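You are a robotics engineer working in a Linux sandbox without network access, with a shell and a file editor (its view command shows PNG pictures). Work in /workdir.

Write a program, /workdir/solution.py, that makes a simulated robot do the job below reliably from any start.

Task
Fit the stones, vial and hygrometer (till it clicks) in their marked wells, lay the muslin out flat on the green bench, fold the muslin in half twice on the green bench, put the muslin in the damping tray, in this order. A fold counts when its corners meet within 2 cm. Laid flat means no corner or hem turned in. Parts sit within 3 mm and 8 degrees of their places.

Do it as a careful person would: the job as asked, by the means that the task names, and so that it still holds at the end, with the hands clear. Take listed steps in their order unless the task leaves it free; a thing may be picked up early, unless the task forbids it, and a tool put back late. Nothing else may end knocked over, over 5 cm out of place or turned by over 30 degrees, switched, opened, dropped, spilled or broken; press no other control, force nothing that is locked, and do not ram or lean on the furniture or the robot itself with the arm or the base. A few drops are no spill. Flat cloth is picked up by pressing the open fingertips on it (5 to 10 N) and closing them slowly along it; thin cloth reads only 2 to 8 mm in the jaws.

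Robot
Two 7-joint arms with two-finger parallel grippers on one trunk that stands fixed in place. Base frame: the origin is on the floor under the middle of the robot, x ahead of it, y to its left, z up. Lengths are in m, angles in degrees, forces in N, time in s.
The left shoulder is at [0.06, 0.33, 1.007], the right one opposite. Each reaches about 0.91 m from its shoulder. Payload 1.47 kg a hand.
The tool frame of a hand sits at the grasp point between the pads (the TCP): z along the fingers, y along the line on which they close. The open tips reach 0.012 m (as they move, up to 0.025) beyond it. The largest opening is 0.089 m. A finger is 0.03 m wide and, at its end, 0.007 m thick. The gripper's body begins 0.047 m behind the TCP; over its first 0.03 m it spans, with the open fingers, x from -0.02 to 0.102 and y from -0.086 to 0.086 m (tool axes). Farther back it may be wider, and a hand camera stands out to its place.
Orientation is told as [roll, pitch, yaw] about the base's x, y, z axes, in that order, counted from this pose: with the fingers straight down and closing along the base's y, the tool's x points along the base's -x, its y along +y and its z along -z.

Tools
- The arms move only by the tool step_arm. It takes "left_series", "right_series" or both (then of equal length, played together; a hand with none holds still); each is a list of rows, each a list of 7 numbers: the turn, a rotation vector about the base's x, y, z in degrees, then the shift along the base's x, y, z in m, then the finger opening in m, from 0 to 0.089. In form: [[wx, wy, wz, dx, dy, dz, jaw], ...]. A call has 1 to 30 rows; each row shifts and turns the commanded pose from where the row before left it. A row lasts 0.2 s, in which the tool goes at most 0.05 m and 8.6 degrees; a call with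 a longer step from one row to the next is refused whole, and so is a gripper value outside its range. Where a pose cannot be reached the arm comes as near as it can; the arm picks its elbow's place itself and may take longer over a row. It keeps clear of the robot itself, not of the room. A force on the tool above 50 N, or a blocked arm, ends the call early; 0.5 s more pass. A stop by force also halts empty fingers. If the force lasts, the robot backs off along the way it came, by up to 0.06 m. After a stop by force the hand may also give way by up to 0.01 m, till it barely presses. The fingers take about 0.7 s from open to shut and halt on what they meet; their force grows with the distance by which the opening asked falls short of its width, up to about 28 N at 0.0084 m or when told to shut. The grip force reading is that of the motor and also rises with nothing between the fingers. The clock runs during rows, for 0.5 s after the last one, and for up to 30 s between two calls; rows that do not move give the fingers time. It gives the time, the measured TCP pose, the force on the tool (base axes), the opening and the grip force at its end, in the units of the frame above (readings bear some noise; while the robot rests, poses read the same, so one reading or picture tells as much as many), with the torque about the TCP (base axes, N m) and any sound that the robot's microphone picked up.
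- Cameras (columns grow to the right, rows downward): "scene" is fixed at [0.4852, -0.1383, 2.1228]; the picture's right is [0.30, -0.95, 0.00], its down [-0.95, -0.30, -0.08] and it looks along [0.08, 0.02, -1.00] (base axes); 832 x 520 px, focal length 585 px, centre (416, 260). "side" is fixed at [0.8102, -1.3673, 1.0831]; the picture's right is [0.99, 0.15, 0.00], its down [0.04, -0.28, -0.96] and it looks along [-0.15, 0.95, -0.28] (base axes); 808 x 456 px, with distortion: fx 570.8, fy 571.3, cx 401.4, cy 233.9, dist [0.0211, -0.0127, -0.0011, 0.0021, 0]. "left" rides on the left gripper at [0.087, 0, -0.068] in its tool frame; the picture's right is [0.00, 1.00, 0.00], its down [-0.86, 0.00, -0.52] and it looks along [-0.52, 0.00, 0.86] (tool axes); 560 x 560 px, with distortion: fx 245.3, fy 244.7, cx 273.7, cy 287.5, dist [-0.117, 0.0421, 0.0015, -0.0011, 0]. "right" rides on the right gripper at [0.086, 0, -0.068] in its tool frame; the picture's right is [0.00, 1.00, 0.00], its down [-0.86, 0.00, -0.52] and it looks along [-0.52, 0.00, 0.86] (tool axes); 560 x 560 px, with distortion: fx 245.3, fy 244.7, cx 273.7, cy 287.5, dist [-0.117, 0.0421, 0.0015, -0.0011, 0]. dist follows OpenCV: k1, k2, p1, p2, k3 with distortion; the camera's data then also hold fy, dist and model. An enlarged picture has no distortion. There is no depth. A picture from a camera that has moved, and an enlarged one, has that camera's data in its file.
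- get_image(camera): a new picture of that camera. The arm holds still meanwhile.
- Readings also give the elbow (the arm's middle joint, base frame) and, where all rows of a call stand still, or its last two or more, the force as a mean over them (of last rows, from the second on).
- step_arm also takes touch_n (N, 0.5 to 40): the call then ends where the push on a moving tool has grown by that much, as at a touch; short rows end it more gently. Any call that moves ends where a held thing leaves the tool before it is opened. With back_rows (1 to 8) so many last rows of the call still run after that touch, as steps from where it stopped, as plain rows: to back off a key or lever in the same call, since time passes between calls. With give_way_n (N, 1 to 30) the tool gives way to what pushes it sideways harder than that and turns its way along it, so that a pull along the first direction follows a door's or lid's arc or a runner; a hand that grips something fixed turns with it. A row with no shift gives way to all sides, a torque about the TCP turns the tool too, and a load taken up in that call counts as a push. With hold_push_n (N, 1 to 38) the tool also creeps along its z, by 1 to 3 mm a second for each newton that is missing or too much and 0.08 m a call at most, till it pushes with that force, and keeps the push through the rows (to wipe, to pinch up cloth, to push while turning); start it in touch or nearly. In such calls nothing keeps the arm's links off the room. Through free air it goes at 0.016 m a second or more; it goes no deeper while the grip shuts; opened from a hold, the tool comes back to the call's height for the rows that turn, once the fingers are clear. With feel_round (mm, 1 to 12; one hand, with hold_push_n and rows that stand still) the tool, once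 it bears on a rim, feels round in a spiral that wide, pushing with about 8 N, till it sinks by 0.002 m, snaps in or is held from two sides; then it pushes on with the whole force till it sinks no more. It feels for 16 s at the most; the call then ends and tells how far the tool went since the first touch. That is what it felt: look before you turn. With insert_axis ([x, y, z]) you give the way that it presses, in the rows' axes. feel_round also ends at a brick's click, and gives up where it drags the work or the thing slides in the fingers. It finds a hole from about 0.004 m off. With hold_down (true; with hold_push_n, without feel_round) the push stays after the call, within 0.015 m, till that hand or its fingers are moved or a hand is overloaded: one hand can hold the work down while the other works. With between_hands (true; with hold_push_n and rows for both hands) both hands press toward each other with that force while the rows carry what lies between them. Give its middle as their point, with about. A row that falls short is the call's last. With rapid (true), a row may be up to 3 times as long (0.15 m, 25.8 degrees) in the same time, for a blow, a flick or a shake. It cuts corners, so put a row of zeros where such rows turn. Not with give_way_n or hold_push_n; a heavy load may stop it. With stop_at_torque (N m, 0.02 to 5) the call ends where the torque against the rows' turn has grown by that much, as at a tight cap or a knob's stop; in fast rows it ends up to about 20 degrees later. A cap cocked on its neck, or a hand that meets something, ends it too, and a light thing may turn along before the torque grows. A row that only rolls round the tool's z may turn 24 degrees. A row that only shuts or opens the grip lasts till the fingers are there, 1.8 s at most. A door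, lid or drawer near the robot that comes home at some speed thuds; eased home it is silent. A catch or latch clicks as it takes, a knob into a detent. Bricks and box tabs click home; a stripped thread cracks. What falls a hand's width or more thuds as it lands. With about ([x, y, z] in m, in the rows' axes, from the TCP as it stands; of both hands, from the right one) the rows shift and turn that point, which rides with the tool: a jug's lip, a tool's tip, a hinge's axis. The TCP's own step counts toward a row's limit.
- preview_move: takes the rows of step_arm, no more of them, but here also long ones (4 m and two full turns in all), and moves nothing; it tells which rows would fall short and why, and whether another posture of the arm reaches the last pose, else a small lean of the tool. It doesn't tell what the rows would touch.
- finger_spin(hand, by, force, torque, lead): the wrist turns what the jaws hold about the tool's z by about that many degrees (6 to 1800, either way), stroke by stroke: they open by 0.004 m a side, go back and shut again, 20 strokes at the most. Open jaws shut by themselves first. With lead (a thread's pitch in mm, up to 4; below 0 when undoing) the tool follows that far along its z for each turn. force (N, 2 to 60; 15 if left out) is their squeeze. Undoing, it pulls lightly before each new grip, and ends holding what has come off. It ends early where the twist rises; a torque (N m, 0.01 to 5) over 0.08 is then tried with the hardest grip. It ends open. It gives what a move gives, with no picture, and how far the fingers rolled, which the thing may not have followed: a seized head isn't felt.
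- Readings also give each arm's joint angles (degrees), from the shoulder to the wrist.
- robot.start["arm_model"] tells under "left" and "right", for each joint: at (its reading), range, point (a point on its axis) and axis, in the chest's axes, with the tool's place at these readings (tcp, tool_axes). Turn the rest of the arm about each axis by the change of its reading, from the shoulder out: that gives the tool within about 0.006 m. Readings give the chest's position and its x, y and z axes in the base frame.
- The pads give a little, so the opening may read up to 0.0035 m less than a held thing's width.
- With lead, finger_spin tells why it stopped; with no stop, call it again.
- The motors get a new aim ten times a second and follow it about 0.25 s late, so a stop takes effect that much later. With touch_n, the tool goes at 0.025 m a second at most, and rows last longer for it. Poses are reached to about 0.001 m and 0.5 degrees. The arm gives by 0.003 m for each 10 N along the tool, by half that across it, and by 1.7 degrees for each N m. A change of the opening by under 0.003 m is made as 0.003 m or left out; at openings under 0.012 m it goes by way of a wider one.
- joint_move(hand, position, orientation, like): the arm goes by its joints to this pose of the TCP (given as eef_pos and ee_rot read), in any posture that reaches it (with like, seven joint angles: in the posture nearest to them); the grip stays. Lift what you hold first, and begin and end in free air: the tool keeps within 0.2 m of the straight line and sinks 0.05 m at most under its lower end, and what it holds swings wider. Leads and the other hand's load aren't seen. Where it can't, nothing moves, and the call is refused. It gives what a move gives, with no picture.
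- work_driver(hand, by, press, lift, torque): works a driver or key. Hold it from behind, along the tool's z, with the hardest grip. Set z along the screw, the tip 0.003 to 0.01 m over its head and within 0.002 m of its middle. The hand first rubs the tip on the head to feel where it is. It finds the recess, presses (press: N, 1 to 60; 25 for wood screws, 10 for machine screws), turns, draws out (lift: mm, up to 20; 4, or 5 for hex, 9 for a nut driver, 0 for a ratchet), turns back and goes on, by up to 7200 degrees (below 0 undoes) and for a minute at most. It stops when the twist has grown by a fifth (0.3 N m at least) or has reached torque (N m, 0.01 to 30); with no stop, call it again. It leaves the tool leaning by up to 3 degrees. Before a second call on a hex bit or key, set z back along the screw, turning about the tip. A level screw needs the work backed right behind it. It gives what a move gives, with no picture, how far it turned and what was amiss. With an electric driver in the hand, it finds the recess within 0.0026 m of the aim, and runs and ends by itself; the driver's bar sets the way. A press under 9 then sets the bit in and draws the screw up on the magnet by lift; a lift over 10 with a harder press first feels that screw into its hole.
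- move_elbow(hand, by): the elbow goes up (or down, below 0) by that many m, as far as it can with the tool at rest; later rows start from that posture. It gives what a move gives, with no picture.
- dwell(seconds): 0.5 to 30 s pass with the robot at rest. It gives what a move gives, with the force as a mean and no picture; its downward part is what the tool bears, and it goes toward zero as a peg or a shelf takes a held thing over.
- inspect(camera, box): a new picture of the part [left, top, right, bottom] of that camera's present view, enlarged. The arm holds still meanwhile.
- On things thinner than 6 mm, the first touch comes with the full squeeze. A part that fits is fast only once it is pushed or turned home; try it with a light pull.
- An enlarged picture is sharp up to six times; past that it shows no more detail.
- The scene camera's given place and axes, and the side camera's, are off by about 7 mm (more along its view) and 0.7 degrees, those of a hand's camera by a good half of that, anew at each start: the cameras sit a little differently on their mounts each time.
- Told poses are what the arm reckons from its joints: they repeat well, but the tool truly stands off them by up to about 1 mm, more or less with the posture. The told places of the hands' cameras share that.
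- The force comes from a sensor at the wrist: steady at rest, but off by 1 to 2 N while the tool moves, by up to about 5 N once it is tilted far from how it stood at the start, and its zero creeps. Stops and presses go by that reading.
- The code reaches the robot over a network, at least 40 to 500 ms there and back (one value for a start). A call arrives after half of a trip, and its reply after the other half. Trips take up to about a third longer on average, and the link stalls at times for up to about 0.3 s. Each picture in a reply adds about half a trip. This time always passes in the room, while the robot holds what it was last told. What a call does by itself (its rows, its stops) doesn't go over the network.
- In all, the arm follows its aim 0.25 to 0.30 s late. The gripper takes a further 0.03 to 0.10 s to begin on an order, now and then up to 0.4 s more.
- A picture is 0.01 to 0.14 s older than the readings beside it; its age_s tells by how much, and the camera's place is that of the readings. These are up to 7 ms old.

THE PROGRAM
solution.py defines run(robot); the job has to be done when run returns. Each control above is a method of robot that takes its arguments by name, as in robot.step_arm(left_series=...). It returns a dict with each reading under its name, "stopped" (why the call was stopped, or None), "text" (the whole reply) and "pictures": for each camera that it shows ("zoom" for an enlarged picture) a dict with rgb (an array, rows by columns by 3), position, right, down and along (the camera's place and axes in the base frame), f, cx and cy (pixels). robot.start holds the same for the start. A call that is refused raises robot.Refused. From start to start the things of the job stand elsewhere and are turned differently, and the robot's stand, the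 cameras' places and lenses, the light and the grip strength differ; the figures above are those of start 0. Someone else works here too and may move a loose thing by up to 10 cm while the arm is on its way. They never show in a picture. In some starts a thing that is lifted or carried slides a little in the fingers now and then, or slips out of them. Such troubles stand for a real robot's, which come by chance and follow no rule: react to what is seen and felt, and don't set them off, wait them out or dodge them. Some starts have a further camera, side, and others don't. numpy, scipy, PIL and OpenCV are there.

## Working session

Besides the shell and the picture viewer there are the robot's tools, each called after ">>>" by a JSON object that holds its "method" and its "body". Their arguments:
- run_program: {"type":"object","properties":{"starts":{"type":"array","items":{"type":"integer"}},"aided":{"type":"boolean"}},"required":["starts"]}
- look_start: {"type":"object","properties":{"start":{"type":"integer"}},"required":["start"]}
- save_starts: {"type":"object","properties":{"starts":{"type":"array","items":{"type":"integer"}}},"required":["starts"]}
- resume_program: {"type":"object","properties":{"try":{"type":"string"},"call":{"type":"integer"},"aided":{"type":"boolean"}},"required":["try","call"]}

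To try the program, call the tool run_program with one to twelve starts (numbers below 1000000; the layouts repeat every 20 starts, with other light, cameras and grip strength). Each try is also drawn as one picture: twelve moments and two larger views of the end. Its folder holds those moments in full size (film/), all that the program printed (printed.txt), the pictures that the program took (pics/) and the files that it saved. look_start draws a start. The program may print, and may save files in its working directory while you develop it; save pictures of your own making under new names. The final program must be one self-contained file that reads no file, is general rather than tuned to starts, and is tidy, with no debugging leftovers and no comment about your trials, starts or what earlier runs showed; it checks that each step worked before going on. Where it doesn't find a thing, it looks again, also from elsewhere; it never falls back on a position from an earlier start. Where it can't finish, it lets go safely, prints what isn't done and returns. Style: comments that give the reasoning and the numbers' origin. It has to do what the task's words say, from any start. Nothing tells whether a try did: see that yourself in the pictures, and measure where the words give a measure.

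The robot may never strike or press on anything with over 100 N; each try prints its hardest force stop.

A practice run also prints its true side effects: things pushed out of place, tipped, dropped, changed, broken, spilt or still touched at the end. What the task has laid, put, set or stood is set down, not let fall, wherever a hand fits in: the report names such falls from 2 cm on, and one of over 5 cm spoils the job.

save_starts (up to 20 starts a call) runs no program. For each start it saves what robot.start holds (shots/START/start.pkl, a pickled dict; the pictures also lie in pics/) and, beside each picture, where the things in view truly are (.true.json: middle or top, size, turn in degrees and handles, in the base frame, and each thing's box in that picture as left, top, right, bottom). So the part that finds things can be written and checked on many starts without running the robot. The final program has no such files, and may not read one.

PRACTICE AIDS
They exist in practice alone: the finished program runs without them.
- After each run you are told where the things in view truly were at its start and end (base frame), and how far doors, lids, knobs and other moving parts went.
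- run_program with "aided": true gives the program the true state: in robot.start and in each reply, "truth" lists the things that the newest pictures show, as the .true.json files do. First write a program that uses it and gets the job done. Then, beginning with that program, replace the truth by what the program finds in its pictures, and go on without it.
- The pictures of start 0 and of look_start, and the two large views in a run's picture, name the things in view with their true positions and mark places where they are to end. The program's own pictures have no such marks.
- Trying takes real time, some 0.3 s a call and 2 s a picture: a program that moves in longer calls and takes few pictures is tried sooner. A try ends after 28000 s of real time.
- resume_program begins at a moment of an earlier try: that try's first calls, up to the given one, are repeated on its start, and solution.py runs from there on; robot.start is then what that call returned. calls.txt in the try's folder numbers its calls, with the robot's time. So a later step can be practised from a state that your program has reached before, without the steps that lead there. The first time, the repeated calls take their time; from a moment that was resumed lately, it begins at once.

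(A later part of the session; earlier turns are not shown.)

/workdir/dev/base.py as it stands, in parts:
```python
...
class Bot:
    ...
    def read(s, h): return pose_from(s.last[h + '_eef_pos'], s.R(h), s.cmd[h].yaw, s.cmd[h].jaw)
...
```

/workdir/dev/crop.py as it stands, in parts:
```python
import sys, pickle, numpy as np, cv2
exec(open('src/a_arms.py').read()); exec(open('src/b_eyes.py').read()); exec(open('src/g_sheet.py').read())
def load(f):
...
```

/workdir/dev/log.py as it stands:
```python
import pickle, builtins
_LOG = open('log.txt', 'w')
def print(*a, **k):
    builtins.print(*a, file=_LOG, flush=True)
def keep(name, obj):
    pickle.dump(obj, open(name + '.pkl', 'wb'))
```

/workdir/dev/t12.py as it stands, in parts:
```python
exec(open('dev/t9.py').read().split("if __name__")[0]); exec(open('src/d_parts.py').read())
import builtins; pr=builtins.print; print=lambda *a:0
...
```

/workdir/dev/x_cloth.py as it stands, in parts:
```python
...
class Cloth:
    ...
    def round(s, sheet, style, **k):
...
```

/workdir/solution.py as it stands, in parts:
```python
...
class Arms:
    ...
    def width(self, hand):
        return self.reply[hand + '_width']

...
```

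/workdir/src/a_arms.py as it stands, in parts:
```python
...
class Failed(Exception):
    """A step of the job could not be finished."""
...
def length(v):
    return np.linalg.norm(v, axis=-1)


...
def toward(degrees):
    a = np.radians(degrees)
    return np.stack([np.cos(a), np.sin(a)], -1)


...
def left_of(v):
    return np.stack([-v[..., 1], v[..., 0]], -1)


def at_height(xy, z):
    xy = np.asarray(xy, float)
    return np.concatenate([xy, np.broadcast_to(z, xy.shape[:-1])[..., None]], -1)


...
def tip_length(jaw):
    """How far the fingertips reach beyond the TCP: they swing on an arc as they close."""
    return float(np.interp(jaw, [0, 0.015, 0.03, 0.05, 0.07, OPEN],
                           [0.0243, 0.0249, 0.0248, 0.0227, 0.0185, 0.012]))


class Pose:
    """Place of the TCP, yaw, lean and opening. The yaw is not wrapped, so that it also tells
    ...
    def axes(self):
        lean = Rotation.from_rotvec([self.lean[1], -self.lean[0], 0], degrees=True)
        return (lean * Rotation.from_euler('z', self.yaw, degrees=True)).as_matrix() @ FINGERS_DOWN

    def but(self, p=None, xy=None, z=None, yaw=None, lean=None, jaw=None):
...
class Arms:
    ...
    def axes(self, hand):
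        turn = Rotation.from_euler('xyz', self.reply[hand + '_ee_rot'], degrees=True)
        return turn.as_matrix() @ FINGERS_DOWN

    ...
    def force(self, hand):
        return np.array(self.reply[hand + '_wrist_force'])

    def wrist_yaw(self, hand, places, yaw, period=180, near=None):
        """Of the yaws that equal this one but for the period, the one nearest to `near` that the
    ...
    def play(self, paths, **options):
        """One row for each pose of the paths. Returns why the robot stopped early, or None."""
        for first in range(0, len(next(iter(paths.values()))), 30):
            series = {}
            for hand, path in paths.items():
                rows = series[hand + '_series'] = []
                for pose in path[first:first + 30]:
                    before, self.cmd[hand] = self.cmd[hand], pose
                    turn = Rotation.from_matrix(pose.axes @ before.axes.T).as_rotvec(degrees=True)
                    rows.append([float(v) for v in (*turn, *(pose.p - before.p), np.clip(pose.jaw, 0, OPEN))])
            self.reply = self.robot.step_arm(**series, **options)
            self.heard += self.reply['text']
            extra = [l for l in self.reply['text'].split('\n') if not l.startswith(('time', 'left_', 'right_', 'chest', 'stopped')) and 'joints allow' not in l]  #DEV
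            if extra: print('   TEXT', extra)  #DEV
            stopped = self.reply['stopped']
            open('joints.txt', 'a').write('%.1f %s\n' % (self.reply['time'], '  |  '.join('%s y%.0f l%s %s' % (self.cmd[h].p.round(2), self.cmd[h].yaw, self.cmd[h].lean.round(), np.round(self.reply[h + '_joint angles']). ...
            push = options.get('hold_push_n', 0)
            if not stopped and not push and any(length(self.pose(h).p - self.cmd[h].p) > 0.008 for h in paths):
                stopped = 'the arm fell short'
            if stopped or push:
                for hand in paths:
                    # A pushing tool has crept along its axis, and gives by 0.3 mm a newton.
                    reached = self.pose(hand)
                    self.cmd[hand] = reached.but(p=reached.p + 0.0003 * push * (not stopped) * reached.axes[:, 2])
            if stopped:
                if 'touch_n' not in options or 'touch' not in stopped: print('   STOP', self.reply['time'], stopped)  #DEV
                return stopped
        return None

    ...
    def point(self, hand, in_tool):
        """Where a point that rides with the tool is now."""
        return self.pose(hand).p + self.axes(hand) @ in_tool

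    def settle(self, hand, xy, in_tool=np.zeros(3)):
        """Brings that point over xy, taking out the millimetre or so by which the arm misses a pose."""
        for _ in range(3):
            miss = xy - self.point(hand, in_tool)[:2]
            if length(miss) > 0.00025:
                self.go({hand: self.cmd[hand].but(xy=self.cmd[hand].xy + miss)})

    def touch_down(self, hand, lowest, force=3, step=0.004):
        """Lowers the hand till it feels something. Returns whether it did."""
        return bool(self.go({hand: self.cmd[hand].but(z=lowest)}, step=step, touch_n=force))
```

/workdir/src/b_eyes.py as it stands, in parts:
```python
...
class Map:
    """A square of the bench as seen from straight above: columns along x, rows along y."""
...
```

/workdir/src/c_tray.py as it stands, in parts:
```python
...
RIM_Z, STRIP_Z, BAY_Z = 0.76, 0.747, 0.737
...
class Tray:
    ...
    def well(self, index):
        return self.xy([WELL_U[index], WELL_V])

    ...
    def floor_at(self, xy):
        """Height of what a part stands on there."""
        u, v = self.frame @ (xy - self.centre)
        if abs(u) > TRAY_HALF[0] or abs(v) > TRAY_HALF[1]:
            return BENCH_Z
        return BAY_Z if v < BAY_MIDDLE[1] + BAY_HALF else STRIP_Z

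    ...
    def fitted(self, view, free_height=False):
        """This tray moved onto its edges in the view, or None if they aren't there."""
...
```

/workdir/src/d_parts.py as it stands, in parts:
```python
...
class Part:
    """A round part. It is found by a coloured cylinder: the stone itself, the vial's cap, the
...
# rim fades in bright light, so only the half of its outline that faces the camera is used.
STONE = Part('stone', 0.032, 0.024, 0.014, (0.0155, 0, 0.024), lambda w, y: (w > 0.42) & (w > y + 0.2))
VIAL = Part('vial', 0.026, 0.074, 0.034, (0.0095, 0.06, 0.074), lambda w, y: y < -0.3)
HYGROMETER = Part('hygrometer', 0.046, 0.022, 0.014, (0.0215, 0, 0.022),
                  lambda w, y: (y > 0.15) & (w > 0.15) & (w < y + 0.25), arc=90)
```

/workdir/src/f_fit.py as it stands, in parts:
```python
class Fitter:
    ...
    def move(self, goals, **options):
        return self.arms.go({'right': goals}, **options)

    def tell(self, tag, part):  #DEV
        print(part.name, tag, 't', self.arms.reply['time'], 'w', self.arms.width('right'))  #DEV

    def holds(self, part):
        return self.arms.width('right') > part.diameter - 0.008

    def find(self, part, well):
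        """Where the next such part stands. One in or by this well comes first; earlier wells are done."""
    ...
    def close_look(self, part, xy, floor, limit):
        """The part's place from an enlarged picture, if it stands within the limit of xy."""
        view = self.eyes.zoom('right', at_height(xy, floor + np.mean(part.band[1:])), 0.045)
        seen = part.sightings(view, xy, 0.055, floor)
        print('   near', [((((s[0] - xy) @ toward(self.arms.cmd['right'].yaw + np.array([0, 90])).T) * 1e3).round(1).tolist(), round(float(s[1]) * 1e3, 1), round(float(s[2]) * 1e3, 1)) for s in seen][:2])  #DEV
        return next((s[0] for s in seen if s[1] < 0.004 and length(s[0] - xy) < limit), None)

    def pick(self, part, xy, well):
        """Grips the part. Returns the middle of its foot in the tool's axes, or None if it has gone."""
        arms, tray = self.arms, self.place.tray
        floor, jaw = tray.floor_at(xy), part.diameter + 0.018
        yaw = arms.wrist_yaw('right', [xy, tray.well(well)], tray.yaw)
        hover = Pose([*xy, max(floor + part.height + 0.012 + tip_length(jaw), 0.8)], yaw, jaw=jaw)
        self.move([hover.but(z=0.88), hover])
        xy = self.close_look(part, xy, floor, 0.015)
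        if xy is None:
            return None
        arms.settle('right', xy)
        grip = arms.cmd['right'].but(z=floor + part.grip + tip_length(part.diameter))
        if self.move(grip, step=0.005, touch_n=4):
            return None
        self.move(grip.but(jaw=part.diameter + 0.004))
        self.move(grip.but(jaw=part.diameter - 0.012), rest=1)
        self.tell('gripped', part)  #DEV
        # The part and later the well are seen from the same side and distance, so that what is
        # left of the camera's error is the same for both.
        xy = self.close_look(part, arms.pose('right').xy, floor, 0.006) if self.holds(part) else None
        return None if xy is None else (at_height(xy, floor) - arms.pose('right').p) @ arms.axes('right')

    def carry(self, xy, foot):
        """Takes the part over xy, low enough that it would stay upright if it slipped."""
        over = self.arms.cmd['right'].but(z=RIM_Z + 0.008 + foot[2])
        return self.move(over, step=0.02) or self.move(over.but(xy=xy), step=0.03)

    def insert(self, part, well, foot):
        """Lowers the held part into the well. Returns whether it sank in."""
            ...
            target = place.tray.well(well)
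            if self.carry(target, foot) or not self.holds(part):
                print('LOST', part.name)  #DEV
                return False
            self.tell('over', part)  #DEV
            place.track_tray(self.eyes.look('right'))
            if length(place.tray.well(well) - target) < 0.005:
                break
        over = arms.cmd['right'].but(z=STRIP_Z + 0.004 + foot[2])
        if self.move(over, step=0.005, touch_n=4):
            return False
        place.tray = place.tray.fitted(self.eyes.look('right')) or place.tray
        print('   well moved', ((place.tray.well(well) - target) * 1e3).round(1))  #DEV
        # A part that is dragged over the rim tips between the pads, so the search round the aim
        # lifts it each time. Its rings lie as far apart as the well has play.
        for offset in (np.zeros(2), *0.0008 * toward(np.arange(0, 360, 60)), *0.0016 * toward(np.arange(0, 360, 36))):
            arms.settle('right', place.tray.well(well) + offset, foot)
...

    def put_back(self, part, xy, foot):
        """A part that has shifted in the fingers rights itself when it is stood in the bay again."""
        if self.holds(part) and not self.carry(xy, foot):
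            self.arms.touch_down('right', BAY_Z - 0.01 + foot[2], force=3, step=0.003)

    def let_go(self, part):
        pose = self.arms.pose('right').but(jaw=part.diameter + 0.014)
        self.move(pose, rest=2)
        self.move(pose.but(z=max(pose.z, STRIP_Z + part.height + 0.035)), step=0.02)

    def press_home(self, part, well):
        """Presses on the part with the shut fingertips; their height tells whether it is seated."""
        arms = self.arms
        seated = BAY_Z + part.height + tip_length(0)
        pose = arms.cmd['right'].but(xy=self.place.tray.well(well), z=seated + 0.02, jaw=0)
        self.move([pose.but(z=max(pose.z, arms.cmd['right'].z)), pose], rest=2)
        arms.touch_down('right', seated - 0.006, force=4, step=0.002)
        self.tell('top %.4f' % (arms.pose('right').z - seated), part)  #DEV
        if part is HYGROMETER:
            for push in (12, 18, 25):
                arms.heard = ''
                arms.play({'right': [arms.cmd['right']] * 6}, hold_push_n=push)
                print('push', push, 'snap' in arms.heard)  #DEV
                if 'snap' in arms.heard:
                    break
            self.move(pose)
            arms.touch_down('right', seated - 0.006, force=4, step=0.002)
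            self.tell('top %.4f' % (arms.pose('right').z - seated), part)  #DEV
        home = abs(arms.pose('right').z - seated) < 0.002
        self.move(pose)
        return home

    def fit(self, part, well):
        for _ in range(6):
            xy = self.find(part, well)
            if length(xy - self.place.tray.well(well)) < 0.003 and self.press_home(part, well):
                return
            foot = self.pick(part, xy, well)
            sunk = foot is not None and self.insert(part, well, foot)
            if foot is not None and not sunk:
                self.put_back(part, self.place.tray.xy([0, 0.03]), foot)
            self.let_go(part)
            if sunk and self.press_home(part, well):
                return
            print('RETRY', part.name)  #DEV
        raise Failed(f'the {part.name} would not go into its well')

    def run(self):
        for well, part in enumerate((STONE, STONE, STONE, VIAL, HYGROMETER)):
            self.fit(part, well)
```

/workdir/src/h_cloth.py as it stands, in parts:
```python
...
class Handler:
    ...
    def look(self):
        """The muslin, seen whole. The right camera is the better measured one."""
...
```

View /workdir/v/c.png

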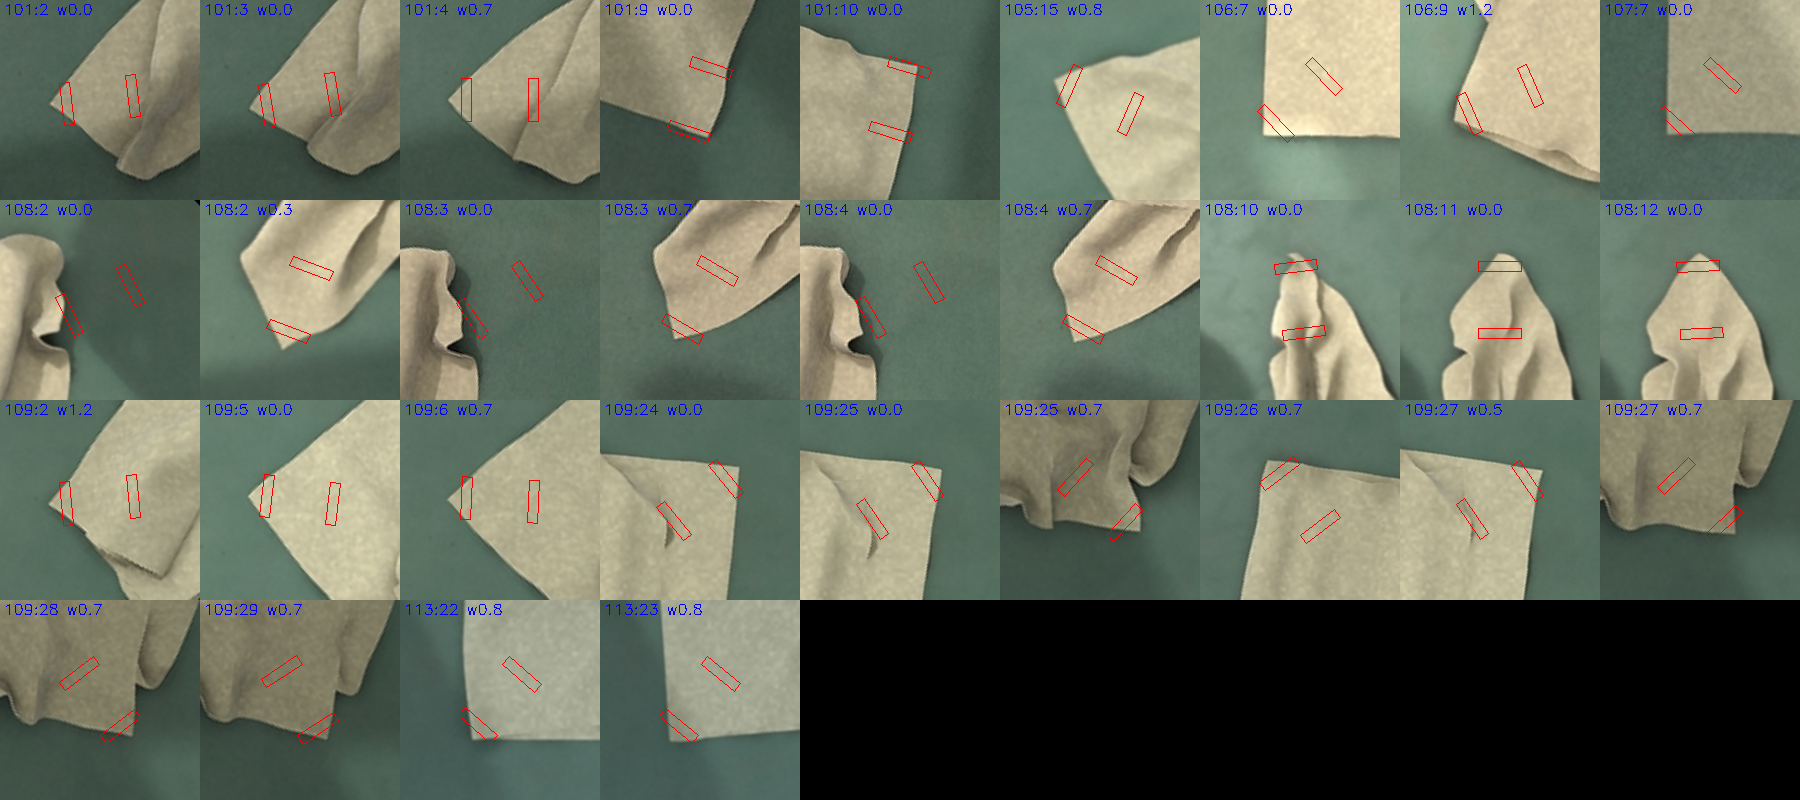

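```bash
cd /workdir && for s in 100 101 102 103 104 105 106 107 108 109 113 116; do echo "== $s $(grep ^mount runs/020_start$s/log.txt | cut -c1-60)"; grep -E "^(stone|vial|hygrometer) (touch|top)|^push|RETRY" runs/020_start$s/log.txt | python3 -c "
import sys,re
out=[]
for l in sys.stdin:
    m=re.match(r'(\w)\w+ touch ([\d.]+) \[(.*?)\]',l)
    if m: out.append('%s%.1f(%s)'%(m.group(1),(float(m.group(2))-0.737)*1e3,','.join(m.group(3).split())))
    m=re.match(r'(\w)\w+ top (-?[\d.]+)',l)
    if m: out.append('T%.1f'%(float(m.group(2))*1e3))
    if l.startswith('push'): out.append('P'+l.split()[1]+l.split()[2][0])
    if l.startswith('RETRY'): out.append('R')
print(' '.join(out)[:700])
"; done; cat src/c_tray.py | head -40
```

```text
== 100 mount 4 [-1.5  0.3 -0.5] [-0.01  0.39  0.33] 0.19 [ 0.473  -
s-0.1(0.,-0.5) T-0.3 s10.0(0.3,0.4) s0.3(-1.3,0.1) T-0.5 s0.1(0.,-0.2) T-0.5 v10.0(0.1,-0.3) v0.1(-1.,-0.2) T-0.8 h1.2(0.3,-0.2) T0.5 P12F P18T T-0.5
== 101 mount 4 [ 2.6 -0.4  0.3] [ 0.55  0.05 -0.19] 0.2 [ 0.4164 -0
s0.1(-0.5,0.1) T0.0 s-0.3(-0.3,0.4) T0.0 s0.0(-1.1,0.1) T-0.1 v-0.3(-0.5,-0.3) T0.0 h9.2(-0.7,0.2) h1.1(-0.2,-0.4) T1.6 P12F P18T T0.3
== 102 mount 4 [-0.8  2.1  1.9] [ 0.13  0.3  -0.  ] 0.19 [ 0.3732 -
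s-0.1(-0.3,0.1) T-0.3 s-0.1(0.4,-0.2) T-0.4 s0.0(-0.3,0.6) T-0.1 v-0.1(-0.,0.4) T-0.1 h9.6(-1.2,0.3) h9.6(-1.,0.4) h8.8(-0.,-0.6) h8.5(-0.3,0.) T8.2 P12F P18F P25F T8.6 R T6.1 P12F P18F P25F T6.0 R T5.7 P12F P18F P25F T5.8 R T6.2 P12F P18F P25F T6.0 R T6.0 P12F P18F P25F T5.9 R T6.2 P12F P18F P25F T6.1 R
== 103 mount 4 [-5.4  4.8  3.3] [-0.22 -0.23 -0.33] 0.25 [ 0.3838 -
s9.8(0.2,0.3) s9.4(-0.6,-0.2) s9.4(-0.4,-0.6) s0.0(0.4,-1.2) T-0.1 s9.0(-0.4,-1.4) s9.6(-1.,-1.1) s9.5(-0.6,-1.2) s10.1(0.3,-0.1) s10.2(0.8,0.5) s10.1(-0.4,0.8) s10.2(-1.5,-0.1) s10.1(-1.9,-1.6) s10.0(-1.,-1.2) s0.1(0.2,-2.5) T0.0 s-0.1(0.2,-0.4) T0.0 v0.1(0.4,-0.3) T-0.2 h9.7(0.1,-0.4) h8.7(-0.3,-0.4) h7.3(-0.1,-1.) T8.9 P12F P18F P25F T9.4 R T9.5 P12F P18F P25T T2.7 R R R R R
== 104 mount 4 [-0.6  3.2 -1.6] [-0.37 -0.21  0.73] 0.25 [ 0.3987 -
s0.0(-0.3,-0.4) T0.3 s0.3(-0.4,-0.6) T0.3 s9.1(-0.1,-0.3) s9.3(-1.,-0.2) s-0.1(-1.,-0.5) T-0.2 v9.1(-0.9,-0.1) v0.2(-1.,-0.6) T0.0 h3.7(-0.,-0.5) T0.9 P12F P18T T-0.4
== 105 mount 4 [ 2.8  1.3 -8.3] [-0.13  0.57  0.56] 0.25 [ 0.4108 -
s0.1(0.5,-0.4) T-0.2 s9.3(-0.5,-0.4) s9.4(-0.5,-0.4) s9.2(-0.3,-0.7) s0.1(0.2,-0.6) T-0.2 s9.2(0.1,0.7) s9.6(-0.5,-0.2) s9.8(-0.6,-0.2) s0.2(0.2,-0.5) T-0.2 v0.1(-0.,0.2) T-0.2 h1.2(0.6,-0.2) T1.2 P12T T0.0
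== 106 mount 4 [-2.6  0.6  6.2] [ 0.13  0.05 -0.02] 0.19 [ 0.4686 -
s0.0(0.3,-0.2) T-0.3 s-0.1(-0.4,0.2) T-0.2 s0.0(0.1,0.2) T-0.4 v-0.3(0.1,-1.1) T-0.1 h8.6(-0.4,0.3) h9.7(0.,-0.9) h9.3(0.6,0.5) h8.3(-0.2,0.3) T9.3 P12F P18F P25F T9.0 R h10.7(0.1,0.4) h10.6(-0.1,-1.) h10.6(0.3,-1.1) h10.7(0.7,0.3) h10.7(0.9,0.5) h10.6(-1.2,-0.1) h10.5(-0.8,-0.2) h10.7(-0.,-1.3) h10.5(0.3,-1.6) h10.8(1.5,-0.9) h12.8(2.1,-0.1) R h9.2(-0.1,0.1) h8.7(-0.7,-0.3) h9.4(0.8,-0.4) h8.8(-0.4,0.7) h8.1(-0.9,0.4) T1.5 P12F P18T T0.1
== 107 mount 4 [ 3.5  5.  -5.6] [-0.09  0.13 -0.19] 0.19 [ 0.3893 -
s8.9(0.3,0.) s9.8(-0.9,-0.4) s9.8(-0.6,-0.7) s-0.1(0.7,-1.1) T-0.6 s-0.2(-1.,0.) T-0.1 s9.6(0.1,0.7) s9.4(-1.1,-0.) s8.5(-0.,-0.5) T0.1 v-0.1(-0.2,-0.3) T-0.1 h9.0(-0.6,0.3) h1.5(-0.5,-0.6) T1.4 P12F P18T T0.3
== 108 mount 4 [6.1 1.  0.8] [-0.04 -0.13 -0.14] 0.19 [ 0.3743 -0.4
s0.3(-0.6,-0.4) T0.2 s0.0(0.2,0.3) T-0.2 s-0.1(-0.5,0.1) T0.0 v0.3(-0.4,0.1) T-0.3 h8.8(-0.2,-0.6) h1.5(-1.1,0.4) T1.4 P12F P18F P25T T0.1
== 109 mount 4 [0.9 3.6 0. ] [ 0.22 -0.3  -0.28] 0.23 [ 0.467  -0.3
s0.2(0.3,0.1) T0.2 s0.1(0.3,-0.2) T0.0 s-0.3(-0.1,-0.4) T0.1 v0.1(0.3,0.4) T0.2 h1.1(-0.6,-0.3) T1.7 P12F P18T T0.5
== 113 mount 4 [-0.7  4.  -1.3] [-0.31  0.15 -0.07] 0.17 [ 0.4346 -
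s0.2(-0.1,0.6) T1.2 s-0.1(0.3,0.8) T1.1 s0.1(0.1,0.4) T1.0 v9.9(0.4,0.) v0.0(-1.5,-0.2) T0.6 h6.0(0.1,0.2) T2.1 P12T T1.0
== 116 mount 4 [ 2.8 -0.3  1.7] [-0.06  0.15 -0.23] 0.21 [ 0.4132 -
s0.2(0.4,0.1) T-0.1 s-0.2(0.,-0.1) T0.0 s0.0(-0.3,0.3) T0.1 v0.2(-1.4,-0.1) T0.2 h8.9(0.3,0.1) h8.8(-0.8,-0.2) h7.6(-0.3,-0.9) T8.8 P12F P18F P25F T7.8 R T6.5 P12F P18F P25F T6.2 R T6.0 P12F P18F P25F T6.2 R T6.0 P12F P18F P25F T6.1 R T6.6 P12F P18F P25F T6.4 R T6.3 P12F P18F P25F T6.3 R


# ---------------------------------------------------------------- the tray

# The tray's own measures, in its frame: u along the row of wells, v from the bay toward the wells.
TRAY_HALF = np.array([0.12, 0.165])
RIM_Z, STRIP_Z, BAY_Z = 0.76, 0.747, 0.737
WELL_U, WELL_V = (-0.096, -0.052, -0.008, 0.035, 0.088), 0.131     # STONE three times, WATER, METER
WELL_RADIUS = (0.0165, 0.0165, 0.0165, 0.0135, 0.0235)
LABEL_V, LABEL_HALF = 0.098, np.array([0.019, 0.007])
BAY_MIDDLE, BAY_HALF = np.array([0, -0.043]), 0.114
SQUARE = np.array([[-1.0, -1.0], [1, -1], [1, 1], [-1, 1]])


def strip_edges():
    """Points on the edges of the wells, the labels and the strip; normals toward the brighter side."""
    points, normals = [], []

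    def line(a, b, count, normal):
        points.extend(np.linspace(a, b, count + 2)[1:-1])
        normals.extend([normal] * count)

    around = toward(np.arange(0, 360, 15))
    for u, radius in zip(WELL_U, WELL_RADIUS):
        points.extend([u, WELL_V] + radius * around)
        normals.extend(around)
        label = [u, LABEL_V] + LABEL_HALF * SQUARE
        for k, count in enumerate((7, 4, 7, 4)):
            line(label[k], label[(k + 1) % 4], count, toward(90 * k - 90))
    u, v = TRAY_HALF
    line([-u, v], [u, v], 24, [0, -1])
    line([-u, 0.095], [-u, v], 8, [1, 0])
    line([u, 0.095], [u, v], 8, [-1, 0])
    return np.array(points), np.array(normals, float)


STRIP_POINTS, STRIP_NORMALS = strip_edges()


class Tray:
```

```bash
cd /workdir && python - <<'E'
import re
s=open('src/f_fit.py').read()
a=s.index('    def pick(self'); b=s.index('    def carry(self')
s=s[:a]+'''    def hover(self, part, xy, floor, well):
        jaw = part.diameter + 0.018
        yaw = self.arms.wrist_yaw('right', [xy, self.place.tray.well(well)], self.place.tray.yaw)
        pose = Pose([*xy, max(floor + part.height + 0.012 + tip_length(jaw), 0.8)], yaw, jaw=jaw)
        self.move([pose.but(z=max(pose.z, self.arms.cmd['right'].z)), pose])

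    def grip(self, part, xy, floor):
        """Lowers the open fingers round the part and shuts them. Returns whether they hold it."""
        self.arms.settle('right', xy)
        pose = self.arms.cmd['right'].but(z=floor + part.grip + tip_length(part.diameter))
        if self.move(pose, step=0.005, touch_n=4):
            return False
        self.move(pose.but(jaw=part.diameter + 0.004))
        self.move(pose.but(jaw=part.diameter - 0.012), rest=1)
        self.tell('gripped', part)  #DEV
        return self.holds(part)

    def pick(self, part, xy, well):
        """Grips the part. Returns the middle of its foot in the tool's axes, or None if it has gone."""
        arms, floor = self.arms, self.place.tray.floor_at(xy)
        self.hover(part, xy, floor, well)
        xy = self.close_look(part, xy, floor, 0.015)
        if xy is None or not self.grip(part, xy, floor):
            return None
        # The part and later the well are seen from the same side and distance, so that what is
        # left of the camera's error is the same for both.
        xy = self.close_look(part, arms.pose('right').xy, floor, 0.006)
        return None if xy is None else (at_height(xy, floor) - arms.pose('right').p) @ arms.axes('right')

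'''+s[b:]
a=s.index("        over = arms.cmd['right'].but(z=STRIP_Z + 0.004"); b=s.index('    def put_back')
s=s[:a]+'''        over = STRIP_Z + 0.002 + foot[2]
        if self.move(arms.cmd['right'].but(z=over + 0.002), step=0.005, touch_n=4):
            return False
        place.tray = place.tray.fitted(self.eyes.look('right')) or place.tray
        print('   well moved', ((place.tray.well(well) - target) * 1e3).round(1))  #DEV
        # The well has 0.5 mm of play, and the aim is good to about 1 mm. Each miss makes the places
        # round it less likely. A part that is pressed hard on the rim or dragged over it tips
        # between the pads, so it is lowered slowly and lifted again for each new try.
        places = Map(place.tray.well(well), 0.003, 0.0001).places.reshape(-1, 2)
        chance = np.exp(-(length(places - place.tray.well(well)) / 0.0014) ** 2)
        for _ in range(20):
            self.move(arms.cmd['right'].but(z=over))
            arms.settle('right', places[np.argmax(chance)], foot)
            m0, f0 = np.array(arms.reply['right_moment']), arms.force('right')  #DEV
            if not arms.touch_down('right', over - 0.005, force=2.5, step=0.0005):
                arms.touch_down('right', BAY_Z - 0.004 + foot[2], force=4, step=0.002)
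            touched = arms.point('right', foot)
            F = toward(arms.cmd['right'].yaw + np.array([0, 90])).T  #DEV
            self.tell('touch %.4f %s' % (touched[2], ((touched[:2] - place.tray.well(well)) @ F * 1e3).round(1)), part)  #DEV
            print('   lever', (left_of(np.array(arms.reply['right_moment'] - m0)[:2]) @ F).round(3), (arms.force('right') - f0).round(1))  #DEV
            if not self.holds(part) or touched[2] > STRIP_Z + 0.0015:
                return False
            # A part that has slid down in the fingers meets the floor early, but still below the rim.
            if touched[2] < STRIP_Z - 0.0035:
                return True
            chance *= 1 - 0.8 * np.exp(-(length(places - touched[:2]) / 0.0008) ** 2)
        return False

'''+s[b:]
s=s.replace('''        if part is HYGROMETER:
            for push in (12, 18, 25):
                arms.heard = ''
                arms.play({'right': [arms.cmd['right']] * 6}, hold_push_n=push)
                print('push', push, 'snap' in arms.heard)  #DEV
                if 'snap' in arms.heard:
                    break
            self.move(pose)
            arms.touch_down('right', seated - 0.006, force=4, step=0.002)
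            self.tell('top %.4f' % (arms.pose('right').z - seated), part)  #DEV
        home = abs(arms.pose('right').z - seated) < 0.002
        self.move(pose)
        return home
''','''        home = abs(arms.pose('right').z - seated) < 0.003
        if home and part is HYGROMETER:
            for push in (18, 25, 32):
                if 'snap' not in arms.heard:
                    arms.play({'right': [arms.cmd['right']] * 6}, hold_push_n=push)
                    print('push', push, 'snap' in arms.heard)  #DEV
            home = 'snap' in arms.heard
        self.move(pose)
        return home
''')
a=s.index('    def fit(self'); b=s.index('    def run(self)')
s=s[:a]+'''    def fit(self, part, well):
        place = self.place
        for _ in range(8):
            self.arms.heard = ''
            xy = self.find(part, well)
            foot = self.pick(part, xy, well) if length(xy - place.tray.well(well)) > 0.003 else None
            if length(xy - place.tray.well(well)) <= 0.003 or foot is not None and self.insert(part, well, foot):
                self.let_go(part)
                if self.press_home(part, well):
                    return
                # It lies askew on the well's rim, and is taken out again.
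                self.hover(part, place.tray.well(well), STRIP_Z, well)
                self.grip(part, place.tray.well(well), BAY_Z + 0.005)
                foot = np.array([0, 0, part.grip + tip_length(part.diameter) + 0.003])
            if foot is not None:
                self.put_back(part, place.tray.xy([0, 0.03]), foot)
            self.let_go(part)
            print('RETRY', part.name)  #DEV
        raise Failed(f'the {part.name} would not go into its well')

'''+s[b:]
open('src/f_fit.py','w').write(s)
s=open('src/d_parts.py').read()
s=s.replace("Part('stone', 0.032, 0.024, 0.014,","Part('stone', 0.032, 0.024, 0.013,").replace("Part('hygrometer', 0.046, 0.022, 0.014,","Part('hygrometer', 0.046, 0.022, 0.011,")
open('src/d_parts.py','w').write(s)
s=open('src/a_arms.py').read()
s=s.replace("if 'touch_n' not in options or 'touch' not in stopped: print","if 'touch_n' not in options or 'force on the tool changed' not in stopped: print")
open('src/a_arms.py','w').write(s)
E
sed -n 40,139p src/c_tray.py | grep -n "def \|floor_at" ; grep -h "STOP" runs/020_start*/log.txt | sed -e 's/[0-9.]\+/N/g' | sort | uniq -c; grep -h -B3 "fell short" runs/020_start10[0-9]/log.txt | cut -c1-150 | head -30; cat dev/run.py
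```

```text
4:    def __init__(self, x, y, yaw, bleed=0.0, z=STRIP_Z):
8:    def xy(self, local):
11:    def well(self, index):
14:    def outline(self, margin=0.0):
17:    def floor_at(self, xy):
24:    def edges_seen(self, view, span):
37:    def misfit(self, view, edges):
42:    def fitted(self, view, free_height=False):
58:def spot_tray(view):
66:    def contrast(feature, inner, outer):
71:    def best_at(yaw):
86:def mount_by_tray(views, trays, mount):
92:        def misfits(x):
    363    STOP N stopped in row N (left hand): the force on the tool changed by as much as was asked; the commanded pose now lies on the row's line, as far along as the tool got
      3    STOP N stopped in row N (left hand): the held thing left the tool; the commanded pose is now the measured one
    556    STOP N stopped in row N (right hand): the force on the tool changed by as much as was asked; the commanded pose now lies on the row's line, as far along as the tool got
      6    STOP N stopped in row N (right hand): the held thing left the tool; the commanded pose is now the measured one
     12    STOP N the arm fell short
   shift right [-1.  1.] 0.99
   STOP 1244.9 stopped in row 5 (left hand): the force on the tool changed by as much as was asked; the commanded pose now lies on the row's line, as 
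   STOP 1247.0 stopped in row 6 (right hand): the force on the tool changed by as much as was asked; the commanded pose now lies on the row's line, as
   STOP 1253.2 the arm fell short
--
   STOP 1344.9 stopped in row 5 (left hand): the force on the tool changed by as much as was asked; the commanded pose now lies on the row's line, as 
   STOP 1346.8 stopped in row 5 (right hand): the force on the tool changed by as much as was asked; the commanded pose now lies on the row's line, as
   widths [0.0019, 0.0019] [[0.789, 0.238], [0.769, -0.038]] [175, 175]
   STOP 1355.4 the arm fell short
   LOST the arm fell short [0.0019, 0.0019]
--
   shift left [ -2. -14.] 0.72
LOOK 10 one t257 a0.16 0.15 size [103, 129, 264, 116] gaps [21, 44, 2, 3] dent 49 true [74, 116, 122, 153, 172, 226]
   shift left [ -3. -14.] 0.72
   STOP 264.5 the arm fell short
--
   shift left [ -2. -14.] 0.72
LOOK 27 one t375 a0.16 0.15 size [104, 130, 265, 116] gaps [22, 44, 2, 3] dent 48 true [74, 116, 122, 153, 172, 226]
   shift left [ -2. -13.] 0.72
   STOP 382.6 the arm fell short
--
   shift left [ -2. -14.] 0.72
LOOK 37 one t448 a0.16 0.15 size [103, 130, 265, 117] gaps [22, 44, 2, 3] dent 47 true [74, 116, 122, 153, 172, 226]
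   shift left [ -3. -14.] 0.72
   STOP 455.5 the arm fell short
--
   shift right [-4.  1.] 0.96
   STOP 944.6 stopped in row 5 (left hand): the force on the tool changed by as much as was asked; the commanded pose now lies on the row's line, as f
   STOP 946.3 stopped in row 5 (right hand): the force on the tool changed by as much as was asked; the commanded pose now lies on the row's line, as 
   STOP 950.5 the arm fell short


def run(robot):
    import traceback
    try:
        place = Workplace(robot)
        place.survey()
        place.calibrate()
        Fitter(place).run()
        place.see_tray()
    except Exception:
        print(traceback.format_exc())
```

```bash
cd /workdir && python - <<'E'
s=open('src/f_fit.py').read()
s=s.replace("pose.but(z=max(pose.z, self.arms.cmd['right'].z)), pose])\n\n    def grip","pose.but(z=np.clip(self.arms.cmd['right'].z, pose.z, 0.88)), pose])\n\n    def grip")
s=s.replace("return self.arms.width('right') > part.diameter - 0.008","return self.arms.width('right') > part.diameter - 0.008 > self.arms.cmd['right'].jaw")
open('src/f_fit.py','w').write(s)
E
cat dev/log.py src/[a-f]_*.py dev/run.py > solution.py && python -m pyflakes solution.py 2>&1 | head; python -c "import ast;ast.parse(open('solution.py').read())"
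```

```text
python3.13: No module named pyflakes
```

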